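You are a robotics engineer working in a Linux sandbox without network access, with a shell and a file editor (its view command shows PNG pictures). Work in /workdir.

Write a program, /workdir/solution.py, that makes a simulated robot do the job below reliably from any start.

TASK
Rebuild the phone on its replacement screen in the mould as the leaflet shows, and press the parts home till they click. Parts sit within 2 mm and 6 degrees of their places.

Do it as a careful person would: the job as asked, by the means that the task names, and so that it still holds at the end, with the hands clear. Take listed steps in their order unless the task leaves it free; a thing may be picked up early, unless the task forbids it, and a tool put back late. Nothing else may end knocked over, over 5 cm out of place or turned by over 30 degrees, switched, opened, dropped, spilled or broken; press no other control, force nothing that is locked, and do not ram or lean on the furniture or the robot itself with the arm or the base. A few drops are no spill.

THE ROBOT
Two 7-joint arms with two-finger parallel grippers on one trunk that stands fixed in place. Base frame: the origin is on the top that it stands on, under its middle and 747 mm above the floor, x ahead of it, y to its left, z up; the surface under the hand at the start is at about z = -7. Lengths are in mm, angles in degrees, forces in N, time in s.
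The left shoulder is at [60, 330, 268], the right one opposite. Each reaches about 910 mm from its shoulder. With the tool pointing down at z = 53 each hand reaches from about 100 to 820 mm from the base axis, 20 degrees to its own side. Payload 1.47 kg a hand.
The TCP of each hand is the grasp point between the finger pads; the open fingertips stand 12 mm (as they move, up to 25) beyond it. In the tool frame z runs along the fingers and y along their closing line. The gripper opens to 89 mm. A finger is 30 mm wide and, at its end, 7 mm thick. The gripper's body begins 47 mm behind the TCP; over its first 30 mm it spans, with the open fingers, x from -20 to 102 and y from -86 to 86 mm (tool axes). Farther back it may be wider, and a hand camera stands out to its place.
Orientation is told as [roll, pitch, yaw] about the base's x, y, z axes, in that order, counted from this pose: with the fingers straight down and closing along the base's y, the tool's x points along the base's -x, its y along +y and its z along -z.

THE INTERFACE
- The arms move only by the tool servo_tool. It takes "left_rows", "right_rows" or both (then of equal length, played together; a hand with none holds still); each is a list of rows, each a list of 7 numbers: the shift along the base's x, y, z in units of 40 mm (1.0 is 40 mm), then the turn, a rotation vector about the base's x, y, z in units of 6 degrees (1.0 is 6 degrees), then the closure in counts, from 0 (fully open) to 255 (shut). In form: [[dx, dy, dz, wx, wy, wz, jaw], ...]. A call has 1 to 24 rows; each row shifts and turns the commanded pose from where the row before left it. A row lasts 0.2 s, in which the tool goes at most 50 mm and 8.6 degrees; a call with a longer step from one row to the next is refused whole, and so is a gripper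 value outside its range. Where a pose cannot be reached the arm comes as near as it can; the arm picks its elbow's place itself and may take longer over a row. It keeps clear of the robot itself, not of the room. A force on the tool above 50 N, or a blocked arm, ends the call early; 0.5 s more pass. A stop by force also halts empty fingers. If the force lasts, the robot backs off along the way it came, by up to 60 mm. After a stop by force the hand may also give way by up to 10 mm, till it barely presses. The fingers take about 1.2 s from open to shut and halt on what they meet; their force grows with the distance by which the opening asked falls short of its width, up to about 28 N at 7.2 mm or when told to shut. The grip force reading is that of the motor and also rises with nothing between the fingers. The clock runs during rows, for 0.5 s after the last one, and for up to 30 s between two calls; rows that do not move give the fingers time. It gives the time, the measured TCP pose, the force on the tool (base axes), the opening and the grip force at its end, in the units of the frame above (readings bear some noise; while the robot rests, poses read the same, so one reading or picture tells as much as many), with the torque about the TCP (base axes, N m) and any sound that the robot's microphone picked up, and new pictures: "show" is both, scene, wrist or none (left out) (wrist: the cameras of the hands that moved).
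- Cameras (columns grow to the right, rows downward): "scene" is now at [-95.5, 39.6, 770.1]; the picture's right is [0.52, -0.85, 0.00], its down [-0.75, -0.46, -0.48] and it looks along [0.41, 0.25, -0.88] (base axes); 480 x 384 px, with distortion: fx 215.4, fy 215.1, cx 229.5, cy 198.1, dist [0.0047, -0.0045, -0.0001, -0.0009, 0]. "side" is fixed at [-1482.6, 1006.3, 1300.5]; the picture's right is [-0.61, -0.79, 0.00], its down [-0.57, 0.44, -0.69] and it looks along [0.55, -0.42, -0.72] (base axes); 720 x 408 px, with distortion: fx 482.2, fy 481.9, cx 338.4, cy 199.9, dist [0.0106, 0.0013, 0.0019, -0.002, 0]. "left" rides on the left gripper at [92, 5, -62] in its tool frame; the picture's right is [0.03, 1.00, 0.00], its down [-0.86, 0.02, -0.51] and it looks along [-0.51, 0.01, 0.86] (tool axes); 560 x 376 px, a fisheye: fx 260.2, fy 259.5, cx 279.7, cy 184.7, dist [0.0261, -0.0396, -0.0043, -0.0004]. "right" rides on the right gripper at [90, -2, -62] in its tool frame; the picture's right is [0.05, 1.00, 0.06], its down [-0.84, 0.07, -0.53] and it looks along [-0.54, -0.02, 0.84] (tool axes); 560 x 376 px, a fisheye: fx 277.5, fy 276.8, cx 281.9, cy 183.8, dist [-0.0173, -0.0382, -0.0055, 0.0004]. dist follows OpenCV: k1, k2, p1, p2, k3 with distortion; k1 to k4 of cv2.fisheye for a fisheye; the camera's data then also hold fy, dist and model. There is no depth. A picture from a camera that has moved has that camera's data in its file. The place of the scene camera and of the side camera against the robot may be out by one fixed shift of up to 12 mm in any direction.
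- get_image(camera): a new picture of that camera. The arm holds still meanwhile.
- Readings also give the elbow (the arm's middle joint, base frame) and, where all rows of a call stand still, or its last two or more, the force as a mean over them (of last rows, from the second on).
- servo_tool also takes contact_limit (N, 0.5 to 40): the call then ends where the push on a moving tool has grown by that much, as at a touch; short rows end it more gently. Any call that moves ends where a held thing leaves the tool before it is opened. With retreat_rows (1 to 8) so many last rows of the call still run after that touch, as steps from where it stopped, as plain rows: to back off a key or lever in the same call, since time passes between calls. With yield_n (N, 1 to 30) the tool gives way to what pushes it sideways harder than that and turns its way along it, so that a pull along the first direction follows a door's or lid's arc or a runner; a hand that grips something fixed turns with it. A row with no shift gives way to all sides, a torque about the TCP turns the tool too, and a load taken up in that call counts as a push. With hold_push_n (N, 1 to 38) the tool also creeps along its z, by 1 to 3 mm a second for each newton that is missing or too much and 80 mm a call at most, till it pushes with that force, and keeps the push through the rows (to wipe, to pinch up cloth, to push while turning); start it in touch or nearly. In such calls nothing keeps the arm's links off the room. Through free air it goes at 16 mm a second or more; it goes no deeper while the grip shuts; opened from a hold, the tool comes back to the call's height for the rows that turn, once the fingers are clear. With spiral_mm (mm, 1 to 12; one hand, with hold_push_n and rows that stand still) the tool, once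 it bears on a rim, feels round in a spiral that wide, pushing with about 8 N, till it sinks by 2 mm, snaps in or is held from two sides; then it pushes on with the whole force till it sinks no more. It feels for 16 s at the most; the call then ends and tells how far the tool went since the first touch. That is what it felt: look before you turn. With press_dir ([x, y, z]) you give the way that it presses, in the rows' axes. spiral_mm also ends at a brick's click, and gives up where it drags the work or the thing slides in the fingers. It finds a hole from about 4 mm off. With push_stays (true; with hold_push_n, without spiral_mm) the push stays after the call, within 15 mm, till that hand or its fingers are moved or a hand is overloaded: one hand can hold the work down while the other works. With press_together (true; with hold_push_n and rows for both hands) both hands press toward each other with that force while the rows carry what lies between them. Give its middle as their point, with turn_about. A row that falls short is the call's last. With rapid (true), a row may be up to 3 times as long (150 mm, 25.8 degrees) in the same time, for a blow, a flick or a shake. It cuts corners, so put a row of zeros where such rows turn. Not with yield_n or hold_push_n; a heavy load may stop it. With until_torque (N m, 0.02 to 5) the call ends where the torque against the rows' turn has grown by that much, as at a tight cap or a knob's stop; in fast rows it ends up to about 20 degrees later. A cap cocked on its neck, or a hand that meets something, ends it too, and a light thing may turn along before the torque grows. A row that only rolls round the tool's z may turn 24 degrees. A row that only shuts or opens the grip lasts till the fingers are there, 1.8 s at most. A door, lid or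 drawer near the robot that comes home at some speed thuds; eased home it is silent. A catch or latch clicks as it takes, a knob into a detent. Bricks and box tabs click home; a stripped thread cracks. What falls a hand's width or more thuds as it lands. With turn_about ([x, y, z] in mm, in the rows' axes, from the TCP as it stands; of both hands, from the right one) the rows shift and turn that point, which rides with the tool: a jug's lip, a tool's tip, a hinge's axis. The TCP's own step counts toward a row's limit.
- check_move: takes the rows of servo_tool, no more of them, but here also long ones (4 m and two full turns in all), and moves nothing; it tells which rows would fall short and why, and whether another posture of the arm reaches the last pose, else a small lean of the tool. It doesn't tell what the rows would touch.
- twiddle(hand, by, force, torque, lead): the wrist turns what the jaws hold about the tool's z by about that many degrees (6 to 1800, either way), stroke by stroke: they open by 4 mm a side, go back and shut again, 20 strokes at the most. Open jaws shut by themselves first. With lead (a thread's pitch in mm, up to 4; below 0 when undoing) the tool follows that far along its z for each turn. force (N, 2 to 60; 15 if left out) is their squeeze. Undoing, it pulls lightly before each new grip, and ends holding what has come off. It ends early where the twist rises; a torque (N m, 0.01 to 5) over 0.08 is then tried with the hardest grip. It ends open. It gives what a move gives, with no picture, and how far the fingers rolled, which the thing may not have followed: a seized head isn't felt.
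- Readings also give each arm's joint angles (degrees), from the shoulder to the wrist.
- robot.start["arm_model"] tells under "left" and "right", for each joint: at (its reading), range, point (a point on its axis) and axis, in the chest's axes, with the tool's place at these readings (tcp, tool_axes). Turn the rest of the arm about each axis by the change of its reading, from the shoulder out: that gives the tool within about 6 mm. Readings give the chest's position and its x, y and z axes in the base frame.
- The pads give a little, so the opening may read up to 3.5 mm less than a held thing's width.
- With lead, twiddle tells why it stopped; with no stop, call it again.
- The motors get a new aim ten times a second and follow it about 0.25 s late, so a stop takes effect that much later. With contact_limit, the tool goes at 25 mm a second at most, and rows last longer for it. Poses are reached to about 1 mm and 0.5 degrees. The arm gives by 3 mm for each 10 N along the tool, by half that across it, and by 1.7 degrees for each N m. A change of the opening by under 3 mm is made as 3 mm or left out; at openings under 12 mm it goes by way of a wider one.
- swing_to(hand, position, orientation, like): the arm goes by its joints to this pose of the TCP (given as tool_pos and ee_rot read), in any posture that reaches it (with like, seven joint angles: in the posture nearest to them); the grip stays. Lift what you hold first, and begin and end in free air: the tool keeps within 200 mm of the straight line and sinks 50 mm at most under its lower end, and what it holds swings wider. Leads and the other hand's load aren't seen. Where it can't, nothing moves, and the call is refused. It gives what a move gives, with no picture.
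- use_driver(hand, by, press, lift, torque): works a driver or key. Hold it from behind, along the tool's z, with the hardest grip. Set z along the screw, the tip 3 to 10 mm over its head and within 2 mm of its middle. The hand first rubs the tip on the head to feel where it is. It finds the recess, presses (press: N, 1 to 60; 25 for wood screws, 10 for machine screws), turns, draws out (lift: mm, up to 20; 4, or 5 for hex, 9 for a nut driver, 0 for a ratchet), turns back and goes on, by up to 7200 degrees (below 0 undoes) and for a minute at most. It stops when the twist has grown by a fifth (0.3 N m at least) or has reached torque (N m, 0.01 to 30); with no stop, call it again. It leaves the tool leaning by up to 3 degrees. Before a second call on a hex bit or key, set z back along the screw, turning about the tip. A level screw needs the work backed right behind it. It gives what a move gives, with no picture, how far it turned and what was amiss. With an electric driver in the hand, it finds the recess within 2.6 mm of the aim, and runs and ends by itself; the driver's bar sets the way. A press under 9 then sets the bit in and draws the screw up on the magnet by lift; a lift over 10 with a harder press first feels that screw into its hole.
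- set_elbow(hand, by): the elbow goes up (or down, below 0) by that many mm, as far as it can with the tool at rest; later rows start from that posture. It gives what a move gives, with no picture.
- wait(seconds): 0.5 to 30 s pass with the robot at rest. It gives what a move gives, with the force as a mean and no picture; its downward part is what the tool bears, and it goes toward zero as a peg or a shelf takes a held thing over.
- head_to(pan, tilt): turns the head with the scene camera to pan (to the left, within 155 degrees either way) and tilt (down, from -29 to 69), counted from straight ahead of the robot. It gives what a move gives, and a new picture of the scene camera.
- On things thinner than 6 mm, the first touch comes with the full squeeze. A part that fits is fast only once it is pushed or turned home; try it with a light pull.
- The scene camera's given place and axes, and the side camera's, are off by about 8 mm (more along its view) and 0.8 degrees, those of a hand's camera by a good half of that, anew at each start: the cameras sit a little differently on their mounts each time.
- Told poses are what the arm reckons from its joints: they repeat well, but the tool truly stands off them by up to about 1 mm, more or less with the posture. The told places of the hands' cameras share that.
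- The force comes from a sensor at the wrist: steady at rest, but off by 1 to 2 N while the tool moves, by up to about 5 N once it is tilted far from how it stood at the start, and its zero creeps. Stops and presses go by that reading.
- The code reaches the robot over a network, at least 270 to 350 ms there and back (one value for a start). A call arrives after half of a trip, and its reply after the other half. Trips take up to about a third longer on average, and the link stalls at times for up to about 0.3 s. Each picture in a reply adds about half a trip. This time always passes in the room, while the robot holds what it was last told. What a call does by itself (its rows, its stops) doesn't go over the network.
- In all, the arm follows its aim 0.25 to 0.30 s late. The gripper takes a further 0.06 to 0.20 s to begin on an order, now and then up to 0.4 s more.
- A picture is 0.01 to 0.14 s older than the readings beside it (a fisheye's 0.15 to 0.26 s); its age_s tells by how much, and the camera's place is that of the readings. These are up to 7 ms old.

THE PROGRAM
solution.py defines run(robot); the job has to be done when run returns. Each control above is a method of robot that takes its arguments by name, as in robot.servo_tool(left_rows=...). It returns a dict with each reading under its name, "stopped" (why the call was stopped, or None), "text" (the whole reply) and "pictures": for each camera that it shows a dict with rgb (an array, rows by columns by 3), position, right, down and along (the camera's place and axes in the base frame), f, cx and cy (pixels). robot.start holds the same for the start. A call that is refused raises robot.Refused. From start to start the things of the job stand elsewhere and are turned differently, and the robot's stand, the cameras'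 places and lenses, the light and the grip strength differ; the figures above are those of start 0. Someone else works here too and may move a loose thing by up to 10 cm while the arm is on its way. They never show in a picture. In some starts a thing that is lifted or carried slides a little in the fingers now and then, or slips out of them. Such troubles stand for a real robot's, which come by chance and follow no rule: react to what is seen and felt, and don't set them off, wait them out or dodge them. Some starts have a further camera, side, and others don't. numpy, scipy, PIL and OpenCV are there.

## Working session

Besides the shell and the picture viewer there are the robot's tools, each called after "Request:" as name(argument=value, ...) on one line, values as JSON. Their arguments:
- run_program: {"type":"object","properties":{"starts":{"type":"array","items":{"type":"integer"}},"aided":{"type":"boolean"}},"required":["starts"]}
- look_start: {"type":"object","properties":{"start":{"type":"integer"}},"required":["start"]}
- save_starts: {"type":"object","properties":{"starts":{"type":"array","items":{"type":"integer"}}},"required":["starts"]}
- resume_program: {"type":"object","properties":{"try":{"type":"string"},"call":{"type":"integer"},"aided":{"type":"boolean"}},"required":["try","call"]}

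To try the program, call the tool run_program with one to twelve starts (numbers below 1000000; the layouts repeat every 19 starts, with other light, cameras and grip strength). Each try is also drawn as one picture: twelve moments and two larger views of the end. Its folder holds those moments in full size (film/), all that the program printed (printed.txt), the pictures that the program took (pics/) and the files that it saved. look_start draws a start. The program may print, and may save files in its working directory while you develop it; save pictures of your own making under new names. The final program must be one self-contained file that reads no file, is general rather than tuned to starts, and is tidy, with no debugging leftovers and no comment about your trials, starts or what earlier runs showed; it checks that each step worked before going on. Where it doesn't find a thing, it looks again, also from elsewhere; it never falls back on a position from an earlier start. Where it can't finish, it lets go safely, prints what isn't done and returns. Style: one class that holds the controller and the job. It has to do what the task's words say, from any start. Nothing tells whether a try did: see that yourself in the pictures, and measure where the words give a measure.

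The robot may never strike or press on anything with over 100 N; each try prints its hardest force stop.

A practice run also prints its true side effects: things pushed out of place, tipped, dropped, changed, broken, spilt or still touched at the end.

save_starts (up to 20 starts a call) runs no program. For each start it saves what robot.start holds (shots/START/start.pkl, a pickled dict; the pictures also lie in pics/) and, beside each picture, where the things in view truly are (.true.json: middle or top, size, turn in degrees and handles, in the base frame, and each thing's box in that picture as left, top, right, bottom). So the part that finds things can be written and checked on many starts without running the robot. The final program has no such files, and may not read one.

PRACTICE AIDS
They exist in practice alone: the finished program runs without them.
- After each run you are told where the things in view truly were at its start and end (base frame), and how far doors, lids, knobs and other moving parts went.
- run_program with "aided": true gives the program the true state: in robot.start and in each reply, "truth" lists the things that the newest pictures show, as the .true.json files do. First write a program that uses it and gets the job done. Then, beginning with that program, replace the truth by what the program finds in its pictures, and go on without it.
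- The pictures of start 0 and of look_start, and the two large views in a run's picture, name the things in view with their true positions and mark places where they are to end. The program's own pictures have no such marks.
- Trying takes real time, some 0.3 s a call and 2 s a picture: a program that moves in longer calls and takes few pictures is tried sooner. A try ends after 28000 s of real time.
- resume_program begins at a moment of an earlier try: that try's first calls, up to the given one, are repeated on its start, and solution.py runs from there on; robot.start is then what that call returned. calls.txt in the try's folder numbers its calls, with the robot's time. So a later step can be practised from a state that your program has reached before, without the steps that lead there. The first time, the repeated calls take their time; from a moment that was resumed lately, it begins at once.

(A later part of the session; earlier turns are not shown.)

```bash
cd /workdir && wc -l src/*.py
```

```text
    14 src/p0_head.py
   122 src/p1_models.py
    66 src/p1b_consts.py
   155 src/p2_helpers.py
   335 src/p3_vision.py
   257 src/p4_motion.py
   353 src/p5_find.py
   606 src/p6_job.py
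  1908 total
```

```bash
cd /workdir && cat src/p6_job.py
```

```text
    # ---- Planning a grip ----

    def fingertips(self, tool, opening, slack=0.0):
        """Points on the ends of both fingers, and within some slack round them."""
        reach, z = FINGER_WIDTH / 2 + slack / 4, -self.tip_length(opening)
        tip = lattice((-reach, opening / 2 + 0.3, z), (reach, opening / 2 + FINGER_END + slack, z), (21, 9, 1))
        return carry(tool, np.r_[tip, tip * (1, -1, 1)])

    def pad_edges(self, tool, width):
        """Points along both fingertips, just within the width that they close on."""
        reach, z = FINGER_WIDTH / 2, -self.tip_length(width)
        edge = np.linspace((-reach, width / 2 - 1.5, z), (reach, width / 2 - 1.5, z), 21)
        return carry(tool, np.r_[edge, edge * (1, -1, 1)])

    def overlap(self, points, model, pose):
        """How far each of some points would have to rise to be clear of a thing."""
        local = carry(np.linalg.inv(pose), points)[:, None] / self.scale
        low, high = model.boxes[:, 0], model.boxes[:, 1]
        over = ((local[..., :2] > low[:, :2]) & (local[..., :2] < high[:, :2])).all(-1)
        return np.max((high[:, 2] - local[..., 2]) * over, axis=1, initial=0.0) * self.scale

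    def neighbours(self, hand, name, points):
        """How far each of some points near a part would have to rise to be clear of the mould and the other parts."""
        place = self.places[name]
        things = [(self.model(other), pose) for other, pose in self.places.items()
                  if other != name and apart(pose[:3, 3], place[:3, 3]) < 130]
        things += [self.backdrop(hand, place)] if self.backdrop(hand, place) else []
        return np.max([np.zeros(len(points))] + [self.overlap(points, *thing) for thing in things], axis=0)

    def clutter(self, hand, name, points):
        """The same with the dark rests and their pale pedestals, as the last close pictures show them."""
        rises, pad = [self.neighbours(hand, name, points)], self.mould[hand][2, 3] + self.rest_rise

        def within(thing, pose, margin):
            local = carry(np.linalg.inv(levelled(pose)), points)[:, :2]
            return (np.abs(local) < self.model(thing).corners.max(0)[:2] * self.scale + margin).all(1)

        bare = ~within("mould", self.mould[hand], 3) & ~within(name, self.places[name], 1.5)
        at_stand = np.any([within(other, stand, 35) for other, stand in self.stands.items()], axis=0)
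        for level, where in ((TRAY, bare), (PEDESTAL, bare & at_stand)):
            for shot, pale in self.close_shots:
                seen = self.sample(shot, at_height(points[:, :2], pad + level)[None], 2)[0][0]
                darkest, palest = (25, pale + 12) if level == TRAY else (pale, 255)
                where = where & (np.ptp(seen, axis=1) < 15) & (darkest < seen[:, 1]) & (seen[:, 1] < palest)
            rises.append((pad + level - points[:, 2]) * where * bool(self.close_shots))
        return np.max(rises, axis=0)

    def fallen(self, hand, name):
        """Tells whether a part lies anywhere but level on a pedestal."""
        place = self.places[name]
        height = place[2, 3] - self.mould[hand][2, 3] + 2 * (name == "cover")  # The cover's rim hangs down.
        return bool(self.roll[name] or tilt_of(place) > 6 or abs(height - PEDESTAL) > 4.2)

    def overhangs(self, hand, name, tool, width):
        """Tells whether a small part is wider than its pedestal between the fingers, so that they can go deeper."""
        across = np.abs(turn([0, 0, yaw_of(tool) - self.row_heading])[:2, 1])
        pedestal = 0.8 * self.scale * np.ptp(self.model(name).corners, axis=0)[:2] @ across
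        return name in POCKETED and not self.fallen(hand, name) and pedestal < 0.96 * width

    def lies_thin(self, hand, name):
        """Tells whether a board or a sheet lies flat on the ground, too low for the pads."""
        return name in THIN and self.fallen(hand, name) and tilt_of(self.places[name]) < 4

    def floor_under(self, name):
        return carry(self.places[name], self.model(name).corners * self.scale)[:, 2].min()

    def release_pose(self, hand, name, grip, width):
        """The lowest pose that holds a part over its seat and touches nothing, and the part's fall from there.

        Where the hand has to lean, the part's low edge is set over its place and the rest falls flat.
        """
        seat, corners = self.seat(hand, name), self.model(name).corners * self.scale
        tool = self.leaned_in_reach(hand, seat @ grip)
        gaps = carry(tool @ np.linalg.inv(grip), corners) - carry(seat, corners)
        gaps = gaps[corners[:, 2] == 0]
        tool[:3, 3] -= gaps[gaps[:, 2].argmin()]
        lift, slope = self.overlap(self.fingertips(tool, width, 2.5), *self.backdrop(hand, seat)), np.ptp(gaps[:, 2])
        fall = max(lift.max() + slope / 2, 0 if self.roll[name] else LEAST_FALL.get(name, 0))
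        return raised(tool, fall - slope / 2), fall

    def grip_pose(self, name, grip, flip, shift, pitch, roll, pinch):
        """The tool's pose in a part's axes for one of its grips, leaned so that both pads still hold it.

        In a pinch the low corners of the fingertips hold it instead.
        """
        yaw, x, y, width, depth = grip
        tips = pose_at((x * self.scale, y * self.scale, -depth), yaw + flip)
        if shift:
            tips = tips @ pose_at((shift + np.linalg.inv(tips)[0, 3], 0, 0))
        if pitch:
            way = np.sign(pitch)
            span = way * carry(np.linalg.inv(tips), self.model(name).corners * self.scale)[:, 0]
            sink = min(np.ptp(span), 12) / 2 * np.tan(np.radians(abs(pitch)))
            corner = (way * min(span.max() + 1, FINGER_WIDTH / 2), 0, -sink)
            if pinch:
                corner = (way * (span.mean() + 2), 0, depth)
            tips = tips @ pose_at(corner, axes=turn([0, pitch, 0])) @ pose_at((-way * FINGER_WIDTH / 2, 0, 0))
        sink = width / 2 * np.tan(np.radians(abs(roll)))
        return moved(tips, (0, 0, -sink, roll, 0, 0)) @ pose_at((0, 0, self.tip_length(width * self.scale)))

    def ways(self, hand, name):
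        """The ways in which a hand can take a part to its seat, the best first."""
        place, seat, fallen = self.places[name], self.seat(hand, name), self.fallen(hand, name)
        parking = self.parking(OTHER[hand], [place[:3, 3], seat[:3, 3]])[0]
        leans = sorted(product(range(-24, 25, 3), range(-9, 10, 3)), key=lambda lean: abs(lean[0]) + 2 * abs(lean[1]))
        shifts = (0, -9, 9, -13, 13, -17, 17)[:1 if not fallen else 5 if name in POCKETED else 7]
        styles = [(shift, False) for shift in shifts] + [(0, True)] * self.lies_thin(hand, name)
        grips = [grip for grip in GRIPS[name] if self.roll[name] != 90 or grip[0] == 0]
        found = []
        for (rank, grip), flip, (shift, pinch) in product(enumerate(grips), (0, 180), styles):
            width, least = grip[3] * self.scale, np.inf
            for pitch, roll in leans:
                effort = abs(pitch) / 12 + abs(roll) * (0.1 + width / 200)
                if effort + np.hypot(pitch, roll) / 5 > least + 1 or (pinch and (abs(pitch) < 12 or roll)):
                    continue
                hold, put = self.grip_pose(name, grip, flip, shift, pitch, roll, pinch), None
                for spin in range(0, 360, max(self.model(name).symmetry, 30 if fallen else 15)):
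                    take = place @ pose_at((0, 0, 0), spin) @ hold
                    if self.strain(hand, take) == np.inf:
                        continue
                    if put is None:
                        put, fall = self.release_pose(hand, name, hold, width)
                    ease = effort + self.strain(hand, take) + self.strain(hand, put)
                    least = min(least, ease)
                    if ease < min(least + 3, np.inf):
                        keys = [(name, rank, (yaw_of(take) + 15) % 180 // 30), (name, rank, hand, flip, shift, spin)]
                        risk = self.risk(hand, name, grip, take, pinch)
                        cost = ease + risk + fall / 2 + abs(shift) / 15 + 1.5 * sum(map(self.tried.count, keys))
                        found.append(SimpleNamespace(cost=cost + parking, risk=risk,
                                                     note=(rank, flip, shift, spin, pitch, roll, round(float(fall), 1), round(tilt_of(put))),  # DEV
                                                     keys=keys, grip=hold, take=take, put=put, width=width))
        return sorted(found, key=lambda way: way.cost)

    def risk(self, hand, name, grip, take, pinch):
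        """What speaks against a grip: that the fingers are held up, so that they would ride over the part's edge."""
        width, fallen = grip[3] * self.scale, self.fallen(hand, name)
        ground = self.floor_under(name) if fallen else -np.inf

        def rises(obstacles, points):
            heights = obstacles(hand, name, points)
            return np.sort(heights * (points[:, 2] + heights > ground + 1.3))

        tips, faces = self.fingertips(take, width, 5.0), self.pad_edges(take, width)
        blocked = max(rises(self.clutter, tips)[-4], rises(self.neighbours, np.r_[tips, faces])[-1])
        held_up = max(blocked + 0.8 * (fallen and blocked > 0), ground - tips[:, 2].min(), 0)
        narrow = fallen and rises(self.neighbours, self.fingertips(take, width, 12.0))[-1] > held_up + 5
        depths = np.split(self.overlap(faces, self.model(name), self.places[name]) - held_up, 2)
        bite = min(np.percentile(depth[depth > 0], 70) if depth.max() > 0.5 else 0 for depth in depths)
        if name in THIN and self.roll[name]:
            bite = min(bite, 1.2)  # An overturned board slopes down to the ground on one side.
        bite += 1.5 * (pinch and bite > 0)
        crosswise = (grip != GRIPS[name][0] and not fallen) * (4 if name in THIN else 1)
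        crosswise += name in POCKETED and not fallen and not self.overhangs(hand, name, take, width)
        return 3 * max(2.7 - bite, 0) + width / 25 * (bite < 2.6) + 4 * (bite < 1.8) + crosswise + 2 * narrow

    def over(self, hand, tool, opening, height, load=((0, 0, 0),)):
        """A pose shifted up or down till the fingertips, and the corners of a load, are a height over the pad."""
        points = np.r_[self.fingertips(tool, opening), carry(tool, load)]
        return raised(tool, self.mould[hand][2, 3] + height - points[:, 2].min())

    def choose_way(self, hand, name):
        """The best way to take a part that the arm says it can go, if there is one."""
        for way in self.ways(hand, name)[:16]:
            start, end = (self.over(hand, pose, way.width, CARRY) for pose in (way.take, way.put))
            across = self.route(hand, end, 0, start)
            if self.can_go(hand, [start, way.take, start] + across[::len(across) // 10 + 1] + [end, way.put]):
                print("  way", hand, way.note, round(way.cost, 1), "risk", round(way.risk, 1), "r", round(self.polar(hand, way.take[:3, 3])[0]), round(self.polar(hand, way.put[:3, 3])[0]))  # DEV
                return way
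            print("  no way", way.note)  # DEV
            self.tried.append(way.keys[1])
        return None

    def rear_spot(self, name, place, bearing, aside):
        """The spot just behind the top edge of a part from which it can be pushed toward a bearing."""
        model = self.model(name)
        middle = place @ pose_at(model.boxes[0].mean(0) * (1, 1, 0) * self.scale, bearing - yaw_of(place))
        lane = lattice((-70, aside - FINGER_END, 0), (0, aside + FINGER_END, 0), (141, 7, 1))
        heights = self.overlap(carry(middle, lane), model, place)
        rear = np.argmin(lane[:, 0] * (heights > 0))
        return carry(middle, (lane[rear, 0] - 2.2, aside, heights[rear] - 1))

    def rested(self, hand, pose, spot, on_edge):
        """A pose leaned into reach, with the lowest corner or edge of the shut fingers on a spot."""
        for _ in range(4):
            pose = self.leaned_in_reach(hand, pose, 7.0)
            tilt = tilt_of(pose)
            if on_edge and tilt > 1.5:
                pose = pose @ pose_at((0, 0, 0), wrap(np.degrees(np.arctan2(pose[2, 1], pose[2, 0])), 180))
            tips = self.fingertips(pose, 0)
            lowest = tips[tips[:, 2] <= tips[:, 2].min() + min(0.03 * tilt, 0.3)].mean(0)
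            pose[:3, 3] += (spot - lowest) * ((1, 1, 1) if tilt > 1.5 else (0, 0, 1))
        return pose

    def resting_poses(self, hand, name, place, bearing=None):
        """The ways in which the shut fingers can rest on a part and on nothing else, the best first.

        A corner of theirs would tip a small part, so leaning fingers lay an edge across it. To push a part toward
        a bearing they may lean on its rear edge, like a wedge, instead of on its top.
        """
        yaw, x, y = PRESSES.get(name, (0, 0, 0))
        model, at_seat, found = self.model(name), self.at_seat(self.working, name), []
        top = carry(place, np.r_[model.boxes[0].mean(0)[:2], model.corners[:, 2].max()] * self.scale)
        styles = [(top, yaw_of(place) + yaw + 90 * quarter, 0 if at_seat else 18, quarter % 2) for quarter in range(4)]
        if bearing is not None:
            on_rest = abs(self.floor_under(name) - self.mould[hand][2, 3] - self.rest_rise - TRAY) < 2.5
            gain = 12 if on_rest else 4 if name in POCKETED or not at_seat else -1
            for aside in (0, -6, 6)[:3 if gain < 0 else 1]:
                rear, cost = self.rear_spot(name, place, bearing, aside), abs(aside) / 6 - gain
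                styles += [(rear, bearing + 180, WEDGE, cost), (rear, bearing, -WEDGE, cost + 1)]
        for number, (spot, heading, pitch, cost) in enumerate(styles):
            middle = carry(place, (x * self.scale, y * self.scale, 0)) if number in (0, 2) else spot
            key, wedge = (name, "rest", hand, number), number > 3
            pose = self.rested(hand, moved(pose_at(middle, heading), (0, 0, 0, 0, pitch, 0)), spot,
                               name in POCKETED and not pitch)
            rubbing = self.clutter(hand, name, self.fingertips(pose, 0, 0.5)).max()
            cost += self.strain(hand, pose) + 3 * min(rubbing, 6) + 15 * (wedge and tilt_of(pose) < WEDGE - 8)
            cost += 3 * self.tried.count(key) + 2 * self.tried.count((name, "nudge", wedge)) * (bearing is not None)
            found.append(SimpleNamespace(pose=pose, cost=cost, key=key, wedge=wedge))
        return sorted(found, key=lambda way: way.cost)

    def open_ground(self, hand, name):
        """A pose near a hemmed-in part to which it can be slid, with more room for the fingers."""
        place, corners = levelled(self.places[name]), self.model(name).corners * self.scale
        floor = raised(place, self.floor_under(name) + 2 - place[2, 3])
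        body, room = (carry(floor, lattice(corners.min(0) - margin, corners.max(0) + margin, (15, 15, 1)) * (1, 1, 0))
                      for margin in (0, 14))
        options = []
        for bearing in range(0, 360, 30):
< truncated lines 230-340 >
        self.let_go(hand)
        raise RuntimeError(f"the fingers missed the {name}")

    def bring(self, hand, name, grip, width):
        """Carries a part low over the work till it hangs over its seat, and takes a picture of it there."""
        put, held = self.release_pose(hand, name, grip, width)[0], np.linalg.inv(grip)
        load = carry(held, self.model(name).corners * self.scale)
        start, end, hover = (self.over(hand, pose, width, height, load)
                             for pose, height in ((self.aim[hand], CARRY), (put, CARRY), (put, HOVER)))
        poses = self.line(self.aim[hand], start, 6.0) + [start]
        poses += self.crossing(hand, start, end, self.wrist_now(hand), 25.0) + [end] + self.line(end, hover, 4.0)
        arrived = self.play(hand, poses + [hover] * 4, show="wrist")
        reached = np.argmin([apart(pose[:3, 3], self.tool(hand)[:3, 3]) for pose in poses])
        self.trails[name] = [(pose @ held)[:3, 3] for pose in poses[reached::-1]]
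        self.tried, self.attempts, self.misses[name], self.last_seen[name] = [], 0, [], len(self.album)
        if not arrived or self.opening(hand) < width - 4:
            del self.places[name]
            raise RuntimeError(f"the {name} did not get to the mould")
        self.places[name] = self.tool(hand) @ held
        self.trim(hand)
        return self.shot(hand)

    def lay_in(self, hand, name, shot, width):
        """Measures a held part and its seat in one picture, lowers the part and lets go of it."""
        guess = self.places[name]
        self.measure_phone(hand, [self.without(shot, name, guess)])
        shot.dimmest = 0.3
        along = np.abs(guess[:3, :3].T @ shot.tool[:3, :3])
        match = self.settle_fit([shot], name, guess, (*(along @ (2.0, 0.3, 0.3)), 0.7), self.backdrop(hand, guess),
                                tilt=(along @ (1.0, 6.0, 0.0))[:2])
        # One picture cannot tell a small part's slight slide in the fingers from its height in them.
        slid = np.abs(between(guess, match.pose)[:3]).max() > (2.3 if name in POCKETED else 0.9)
        part = match.pose if match.likeness > (0.4 if slid else 1 if name in POCKETED else LIKE) else guess
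        print("  held", round(match.likeness, 2), round(match.visible, 2), between(guess, match.pose).round(2), "phone", between(np.eye(4), self.phone).round(2)[[0, 1, 5]], end=" ")  # DEV
        self.record("held", name, [shot], guess=guess, pose=match.pose, likeness=match.likeness)  # DEV
        grip = np.linalg.inv(part) @ shot.tool
        fall = self.release_pose(hand, name, grip, width)[1]  # DEV
        goal = raised(self.release_pose(hand, name, grip, width)[0], 0.5)
        aim = goal.copy()
        for _ in range(5):
            above = raised(aim, max(3.0, self.aim[hand][2, 3] - aim[2, 3]))
            touched = self.feel(hand, above, 3.0) or self.feel(hand, aim, 1.5)
            error = self.tool(hand)[:2, 3] - goal[:2, 3]
            if touched or np.linalg.norm(error) < 0.3:
                break
            aim[:2, 3] -= error / 2
        print("put", _, touched, (self.tool(hand) - goal)[:3, 3].round(2), "fall", round(fall, 1))  # DEV
        self.let_go(hand)
        self.places[name] = raised(self.seat(hand, name), TRAY - POST if self.roll[name] else 1.0)

    def let_go(self, hand):
        """Opens the fingers just enough to free what they hold, and lifts them clear."""
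        self.jaws(hand, max(self.opening(hand) + 7, 14.0))
        self.lift_clear(hand)

    def lift_clear(self, hand):
        above = self.over(hand, self.aim[hand], self.opening(hand), CARRY + 9)
        if above[2, 3] > self.aim[hand][2, 3] and not self.play(hand, self.line(self.aim[hand], above, 6.0)):
            self.back_off(hand)

    def pushed(self, hand, pose, depth):
        """A pose aimed into the work, and a little toward the shoulder, as a loaded arm creeps outward."""
        inward = unit(self.shoulder(hand) - pose[:2, 3])
        return pose_at(np.r_[0.3 * inward, -1] * depth) @ pose

    def choose_rest(self, hand, name, ways, step=(0, 0)):
        """The best way to rest the fingers on a part that the arm says it can go, with a step aside and up again."""
        for way in ways:
            above, aside = self.over(hand, way.pose, 0, CARRY + 9), pose_at((*step, 0))
            if way.cost < np.inf and self.can_go(hand, [above, way.pose, aside @ way.pose, aside @ above]):
                print("  rest", way.key[2:], round(way.cost, 1), end=" ")  # DEV
                self.tried.append(way.key)
                return way
            self.tried += [way.key] * 3
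        raise RuntimeError(f"the {hand} hand cannot reach the {name}")

    def touch(self, hand, name, pose):
        """Sets the shut fingers on a part, and gives the force that they read in free air."""
        self.jaws(hand, 0)
        self.travel(hand, self.over(hand, pose, 0, CARRY + 2))
        rest = self.force(hand)
        if not (self.feel(hand, raised(pose, 6), 3.0) or self.feel(hand, raised(pose, -6))):
            raise RuntimeError(f"the fingers do not feel the {name}")
        self.spot = pose  # DEV
        print(" touch", round(tilt_of(pose)), round(self.tool(hand)[2, 3] - pose[2, 3], 2), end=" ")  # DEV
        if self.tool(hand)[2, 3] - pose[2, 3] > 5 + tilt_of(self.places[name]) / 4:
            raise RuntimeError(f"something is in the way of the {name}")
        return rest

    def slide(self, hand, name, goal, beyond=0.0):
        """Slides a part to a pose, with the fingers resting on it and going on by some way beyond."""
        place = self.lying(hand, name)
        step = goal[:2, 3] - place[:2, 3]
        bearing, beyond = (np.degrees(np.arctan2(*step[::-1])), beyond) if np.linalg.norm(step) > 0.4 else (None, 0)
        way = self.choose_rest(hand, name, self.resting_poses(hand, name, place, bearing), step)
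        self.touch(hand, name, way.pose)
        self.tried.remove(way.key)
        depth = 0 if way.wedge else SLIDE_DEPTH + min(self.tried.count((name, "nudge", False)), 2)
        self.tried.append((name, "nudge", way.wedge))
        start = self.pushed(hand, self.tool(hand), depth)
        if way.wedge:
            motion, beyond = pose_at((*step, 0)), max(beyond, 1.5)
        else:
            motion = levelled(goal) @ np.linalg.inv(levelled(place))
        end = pose_at((*beyond * unit(step), -motion[2, 3])) @ motion @ start
        self.play(hand, [start] * 2)
        self.play(hand, self.line(start, end, 1.5) + [end] * 2, contact_limit=8.0)
        print("slid", between(start, end).round(1)[[0, 1, 5]], between(start, self.tool(hand)).round(1)[[0, 1, 2, 5]], self.force(hand))  # DEV
        self.lift_clear(hand)
        self.places[name] = goal.copy()

    def press(self, hand, name, limit):
        """Presses a part straight down, harder step by step, till it clicks or the force is at a limit.

        A part that has popped out of its clip before is pressed on a little beyond the click.
        """
        sounds = len(self.clip_sounds)
        way = self.choose_rest(hand, name, self.resting_poses(hand, name, self.seat(hand, name)))
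        rest, touch = self.touch(hand, name, way.pose), self.tool(hand)
        self.tried.remove(way.key)
        for _ in range(20):
            push = self.force(hand) - rest
            if len(self.clip_sounds) > sounds:
                limit = min(limit, push[2] + LIGHT_PRESS * bool(sounds))
            if push[2] >= limit:
                break
            step = float(np.clip((min(limit, 30.0) + 2 - push[2]) / 2.6, 1.0, 2.0))
            if not self.play(hand, [pose_at((*0.15 * push[:2], 0)) @ self.pushed(hand, self.aim[hand], step)] * 2):
                break
        print("pressed", (self.force(hand) - rest).round(), (self.tool(hand) - self.spot)[:3, 3].round(2), self.clicked)  # DEV
        if len(self.clip_sounds) == sounds and name not in UNCLIPPED:
            self.wiggle(hand, touch)
        self.play(hand, self.line(self.aim[hand], raised(touch, 2), 3.0))
        self.lift_clear(hand)

    def wiggle(self, hand, touch):
        """Eases a press off in small circles, so that a part that has caught on an edge slips in."""
        poses = self.line(self.aim[hand], touch, 0.5)[4:]
        self.play(hand, [pose_at(turn([0, 0, 45 * k]) @ (0.5 + 0.13 * (touch - pose)[2, 3], 0, 0)) @ pose
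                         for k, pose in enumerate(poses)])
        print("  wiggled", self.clicked)  # DEV

    def recover(self, hand):
        """Sets down whatever a hand still holds, and lifts the hand clear."""
        if self.jaw[hand] == 255 and self.opening(hand) > 3:
            if self.force(hand)[2] < 4:
                ground = self.over(hand, self.aim[hand], self.opening(hand), MAT)
                self.play(hand, self.line(self.aim[hand], ground, 2.0), contact_limit=2.0)
            self.let_go(hand)
        self.lift_clear(hand)

    # ---- The job ----

    def hand_for(self, name):
        """The hand that is best placed for the next thing to do with a part."""
        def cost(hand):
            if self.at_seat(self.working, name):
                effort = self.resting_poses(hand, name, self.seat(hand, name))[0].cost
            else:
                effort = min((way.cost for way in self.ways(hand, name)), default=np.inf)
            return effort + 1.5 * (hand != self.working), self.polar(hand, self.places[name][:3, 3])[0]
        return min(HANDS, key=cost)

    def fetch(self, hand, name, sure):
        """Lays a part in its seat or, where the fingers cannot get round it, slides it into the open first."""
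        self.attempts += 1
        if self.attempts % 5 == 0 and (self.roll[name] or not sure):
            self.misses[name].append(self.places.pop(name)[:3, 3])
            return "looked"
        way = self.choose_way(hand, name)
        hemmed_in = not way or way.risk > 10 or self.attempts % 4 == 0
        if hemmed_in and self.fallen(hand, name) and not self.at_seat(hand, name):
            self.slide(hand, name, self.open_ground(hand, name))
            self.tried = [key for key in self.tried if key[1] == "slide"]
            return "slid"
        if not way:
            raise RuntimeError(f"the {hand} hand cannot take the {name} to its seat")
        grip, self.clip_sounds = self.pick(hand, name, way), []
        self.lay_in(hand, name, self.bring(hand, name, grip, way.width), way.width)
        return "laid in"

    def advance(self, name, steps):
        """Looks at a part and does the next thing that it needs after some steps. Gives the name of that step."""
        if name not in self.places:
            self.look_round(name)
        self.close_shots = []
        hand = self.hand_for(name)
        if steps == ["none"]:
            self.overview(*self.on_table(self.places[name][:3, 3])[:2] * 0.55, hand)
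        credit = self.locate(hand, name, steps[-1] != "looked")
        if self.clicked and (credit < VERY_LIKE or self.at_seat(hand, name)):
            print("  offset", credit and self.offset(hand, name).round(2))  # DEV
            return "home"  # A click counts unless the part is plainly seen elsewhere.
        if not credit:
            return "looked"
        if not self.at_seat(hand, name):
            return self.fetch(hand, name, credit > SURE)
        offset = self.offset(hand, name)
        print("  offset", offset.round(2), "phone", between(np.eye(4), self.phone).round(2)[[0, 1, 5]])  # DEV
        shift = np.hypot(*offset[:2]) + abs(np.radians(offset[5])) * np.abs(self.model(name).corners).max() / 2
        flat = offset[2] < (1.0 if name in UNCLIPPED else 2.3) and np.hypot(*offset[3:5]) < 5
        presses = steps[-2:].count("pressed") * (steps[-1] == "pressed")
        slack = 0.5 * (flat and steps.count("nudged") >= 3)  # A flat part that will not budge is held by its seat.
        if presses and name in UNCLIPPED and flat and shift < 1.3 + slack:
            return "home"
        stuck = set(steps[-7:]) <= {"nudged", "pressed", "failed"} and not flat
        if stuck and len(steps) % 3 == 0 and (name not in POCKETED or abs(offset[5]) > 25):
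            return self.fetch(hand, name, True)
        if shift > (1.1 + slack, 0.6, 0.0)[presses] or abs(offset[5]) > 5 + 3 * (steps[-3:] == ["nudged"] * 3):
            beyond = 0.3 + 1.5 * (name in POCKETED and not flat) + 0.7 * steps[-3:].count("nudged")
            self.slide(hand, name, raised(self.seat(hand, name), 1.0), beyond)
            return "nudged"
        self.press(hand, name, LIGHT_PRESS if name in UNCLIPPED else FULL_PRESS)
        return "pressed"

    def install(self, name, last_step="none"):
        """Works on one part till it is heard to click, or seen to lie flat, in its place."""
        steps, self.clip_sounds, self.tried, self.blanks, self.attempts = [last_step], [], [], [], 0
        print("==", name, self.reading["clock"])  # DEV
        while steps[-1] != "home":
            if len(steps) > 40:
                raise RuntimeError(f"the {name} would not go home")
            try:
                steps.append(self.advance(name, steps))
            except SETBACKS as setback:
                print(f"Trying again: {setback}.")
                self.recover(self.working)
                steps.append("failed")
        self.seated.append(name)
        self.places.pop(name, None)

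    def check_loose_parts(self):
        """Sees that the small parts without a clip still lie in their pockets."""
        for name in sorted(set(UNCLIPPED) & set(POCKETED)):
            self.seated.remove(name)
            self.places[name] = self.seat(self.working, name)
            self.install(name, "pressed")

    def build(self):
        try:
            for hand in HANDS:
                self.park(hand)
            self.find_mould()
            for hand in sorted(HANDS, key=lambda hand: abs(self.polar(hand, self.mould[hand][:3, 3])[0] - 450)):
                self.calibrate(hand)
                if np.allclose(self.mount[OTHER[hand]], np.eye(4)):
                    self.mould[OTHER[hand]], self.scales[OTHER[hand]] = self.mould[hand].copy(), self.scale
            self.survey()
            for name in ORDER[:-1]:
                self.install(name)
            self.check_loose_parts()
            self.install(ORDER[-1])
        except (*SETBACKS, LookupError, self.robot.Refused) as setback:
            print(f"Stopped: {setback}. Not done: {', '.join(name for name in ORDER if name not in self.seated)}.")
            if self.mould:
                self.recover(self.working)
        self.park(self.working)
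        print("END", self.reading["clock"], len(self.seated))  # DEV


def run(robot):
    np.set_printoptions(suppress=True, linewidth=200, legacy="1.25")  # DEV
    import builtins; log = open("log.txt", "w", buffering=1)  # DEV
    def tee(*a, **k): builtins.print(*a, **k, file=log); str(a[0]).startswith(("Stopped", "!!!", "END")) and builtins.print(*a)  # DEV
    globals()["print"] = tee  # DEV
    PhoneBuilder(robot).build()
```

```bash
cd /workdir && sed -n 222,345p src/p6_job.py
```

```text
    def open_ground(self, hand, name):
        """A pose near a hemmed-in part to which it can be slid, with more room for the fingers."""
        place, corners = levelled(self.places[name]), self.model(name).corners * self.scale
        floor = raised(place, self.floor_under(name) + 2 - place[2, 3])
        body, room = (carry(floor, lattice(corners.min(0) - margin, corners.max(0) + margin, (15, 15, 1)) * (1, 1, 0))
                      for margin in (0, 14))
        options = []
        for bearing in range(0, 360, 30):
            key = (name, "slide", bearing // 60)
            effort = self.resting_poses(hand, name, self.places[name], bearing)[0].cost / 3 + 2 * self.tried.count(key)
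            for distance in (10, 17, 25):
                step = turn([0, 0, bearing]) @ (distance, 0, 0)
                goal = place[:3, 3] + step
                blocked = [np.mean(self.clutter(hand, name, points) > 0)
                           for points in (body + step / 2, body + step, room + step)]
                cost = (effort + np.dot(blocked, (30, 30, 10)) + apart(goal, self.wrist_room(hand, goal)) / 10
                        + (distance + apart(goal, self.seat(hand, name)[:3, 3])) / 50)
                options.append((cost, key, pose_at(step) @ place))
        _, key, goal = min(options, key=lambda option: option[0])
        self.tried.append(key)
        return goal

    # ---- Handling a part ----

    def offset(self, hand, name):
        """How a part lies against its seat: a shift and a rotation vector in the seat's axes."""
        step = np.linalg.inv(self.seat(hand, name)) @ self.places[name]
        yaw = yaw_of(step)
        return between(np.eye(4), step @ pose_at((0, 0, 0), wrap(yaw, self.model(name).symmetry) - yaw))

    def at_seat(self, hand, name):
        """Tells whether a part lies so near its seat that it can be slid home."""
        offset, limits = self.offset(hand, name), (4, 25, 90) if name in POCKETED else (7, 25, 25)
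        sizes = np.array([np.hypot(*offset[:2]), np.hypot(*offset[3:5]), abs(offset[5])])
        return not self.roll[name] and all(sizes < limits)

    def lying(self, hand, name):
        """The pose of a part; at its seat, that one of its like poses which is nearest to the seat's."""
        return moved(self.seat(hand, name), self.offset(hand, name)) if self.at_seat(hand, name) else self.places[name]

    def close_on(self, hand, width):
        """Closes the fingers gently on a part; at full speed they would ride up over a thin edge."""
        for gap in (width + 1.3, width - 2.0) if width > 15 else (0,):
            self.jaws(hand, gap)

    def set_down(self, hand, pose):
        self.play(hand, self.line(self.aim[hand], pose, 1.5) + [pose] * 2, contact_limit=7.0)

    def lifts_freely(self, hand, rest):
        """Lifts a grip in small steps, and sets it down again if more than a part's weight hangs on it."""
        start = self.aim[hand]
        for height in (1.5, 3.0, 4.5, 6.5):
            if not self.play(hand, [raised(start, height)] * 2) or self.force(hand)[2] < rest[2] - 1.4:
                print("snag", height, (self.force(hand) - rest).round(1), end=" ")  # DEV
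                self.set_down(hand, start)
                return False
        return True

    def last_look(self, hand, name, way, opening):
        """Brings the open fingers over a part, and sees that it still lies there."""
        place = way.take @ np.linalg.inv(way.grip)
        self.jaws(hand, opening)
        above = self.over(hand, way.take, opening, HOVER if place[2, 3] < self.mould[hand][2, 3] else CARRY + 9)
        shot = self.look(hand, above)
        match = self.fit([shot], self.model(name), place, (0.5, 0.5, 0.01, 0.01, 0.01, 0.5), (2, 1),
                         self.backdrop(hand, place))
        print("  last look", round(match.likeness, 2), round(match.visible, 2), between(place, match.pose).round(2)[[0, 1, 5]], end=" ")  # DEV
        self.record("pre", name, [shot], guess=place, pose=match.pose, likeness=match.likeness)  # DEV
        self.blanks += [place[:3, 3]] * bool(match.likeness < 0.1)
        if match.likeness < 0.3 or np.abs(between(place, match.pose)).max() > 2.5:
            raise RuntimeError(f"the {name} is no longer seen where it was")

    def straddle(self, hand, name, way, opening):
        """Lowers the open fingers round a part. Tells whether they have come down on something."""
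        fallen = self.fallen(hand, name)
        bottom = raised(way.take, -1.5 * fallen - 0.3 * self.overhangs(hand, name, way.take, way.width))
        beneath, beside = (self.neighbours(hand, name, points).max()
                           for points in (self.pad_edges(bottom, way.width), self.fingertips(bottom, opening)))
        if fallen and beneath > beside + 1.5:
            bottom = raised(bottom, beneath - 0.5)
        touched = self.feel(hand, raised(way.take, 7), 3.0) or self.feel(hand, bottom)
        if not touched and self.tool(hand)[2, 3] > bottom[2, 3] + 0.45:
            touched = self.feel(hand, raised(bottom, -0.5))
        if touched and self.tool(hand)[2, 3] - way.take[2, 3] > max(6, self.model(name).corners[:, 2].max()):
            raise RuntimeError(f"something is in the way of the {name}")
        if touched and self.lies_thin(hand, name):
            self.play(hand, [self.pushed(hand, self.tool(hand), 1.0)] * 2)
        print("down", round(self.tool(hand)[2, 3] - way.take[2, 3], 1), end=" ")  # DEV
        return touched

    def pick(self, hand, name, way):
        """Takes a part up, and gives the tool's pose in the part's axes.

        Fingers that have caught the pedestal as well take hold again higher up.
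        """
        opening = max(way.width + 8, 15.0)
        self.tried += way.keys
        self.last_look(hand, name, way, opening)
        rest = self.force(hand)
        touched = self.straddle(hand, name, way, opening)
        self.carried[name] = True
        for last_try in (False, True):
            self.close_on(hand, way.width)
            gripped, push = self.tool(hand), self.force(hand)[2] - rest[2]
            print("grip", touched, between(way.take, gripped).round(2)[:3], round(way.width, 1), self.opening(hand), self.force(hand), end=" ")  # DEV
            free = (touched or last_try or self.opening(hand) < way.width + 1.2) and self.lifts_freely(hand, rest)
            if free or last_try:
                break
            self.jaws(hand, opening)
            self.play(hand, [raised(self.aim[hand], max(GRIPS[name][0][4], 1.3))] * 3)
        if free:
            self.jaws(hand, 0)
            print("lifted", self.opening(hand), (self.force(hand) - rest).round(1))  # DEV
            if abs(self.opening(hand) - way.width) < 2.5:
                return moved(way.grip, between(way.take, gripped) * (1, 0, 1, 0, 1, 0))
            if self.opening(hand) > 3:
                self.set_down(hand, gripped)
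            elif push < 2 and gripped[2, 3] < way.take[2, 3] + 1:
                self.blanks.append(self.places[name][:3, 3])
        self.let_go(hand)
        raise RuntimeError(f"the fingers missed the {name}")

    def bring(self, hand, name, grip, width):
        """Carries a part low over the work till it hangs over its seat, and takes a picture of it there."""
```

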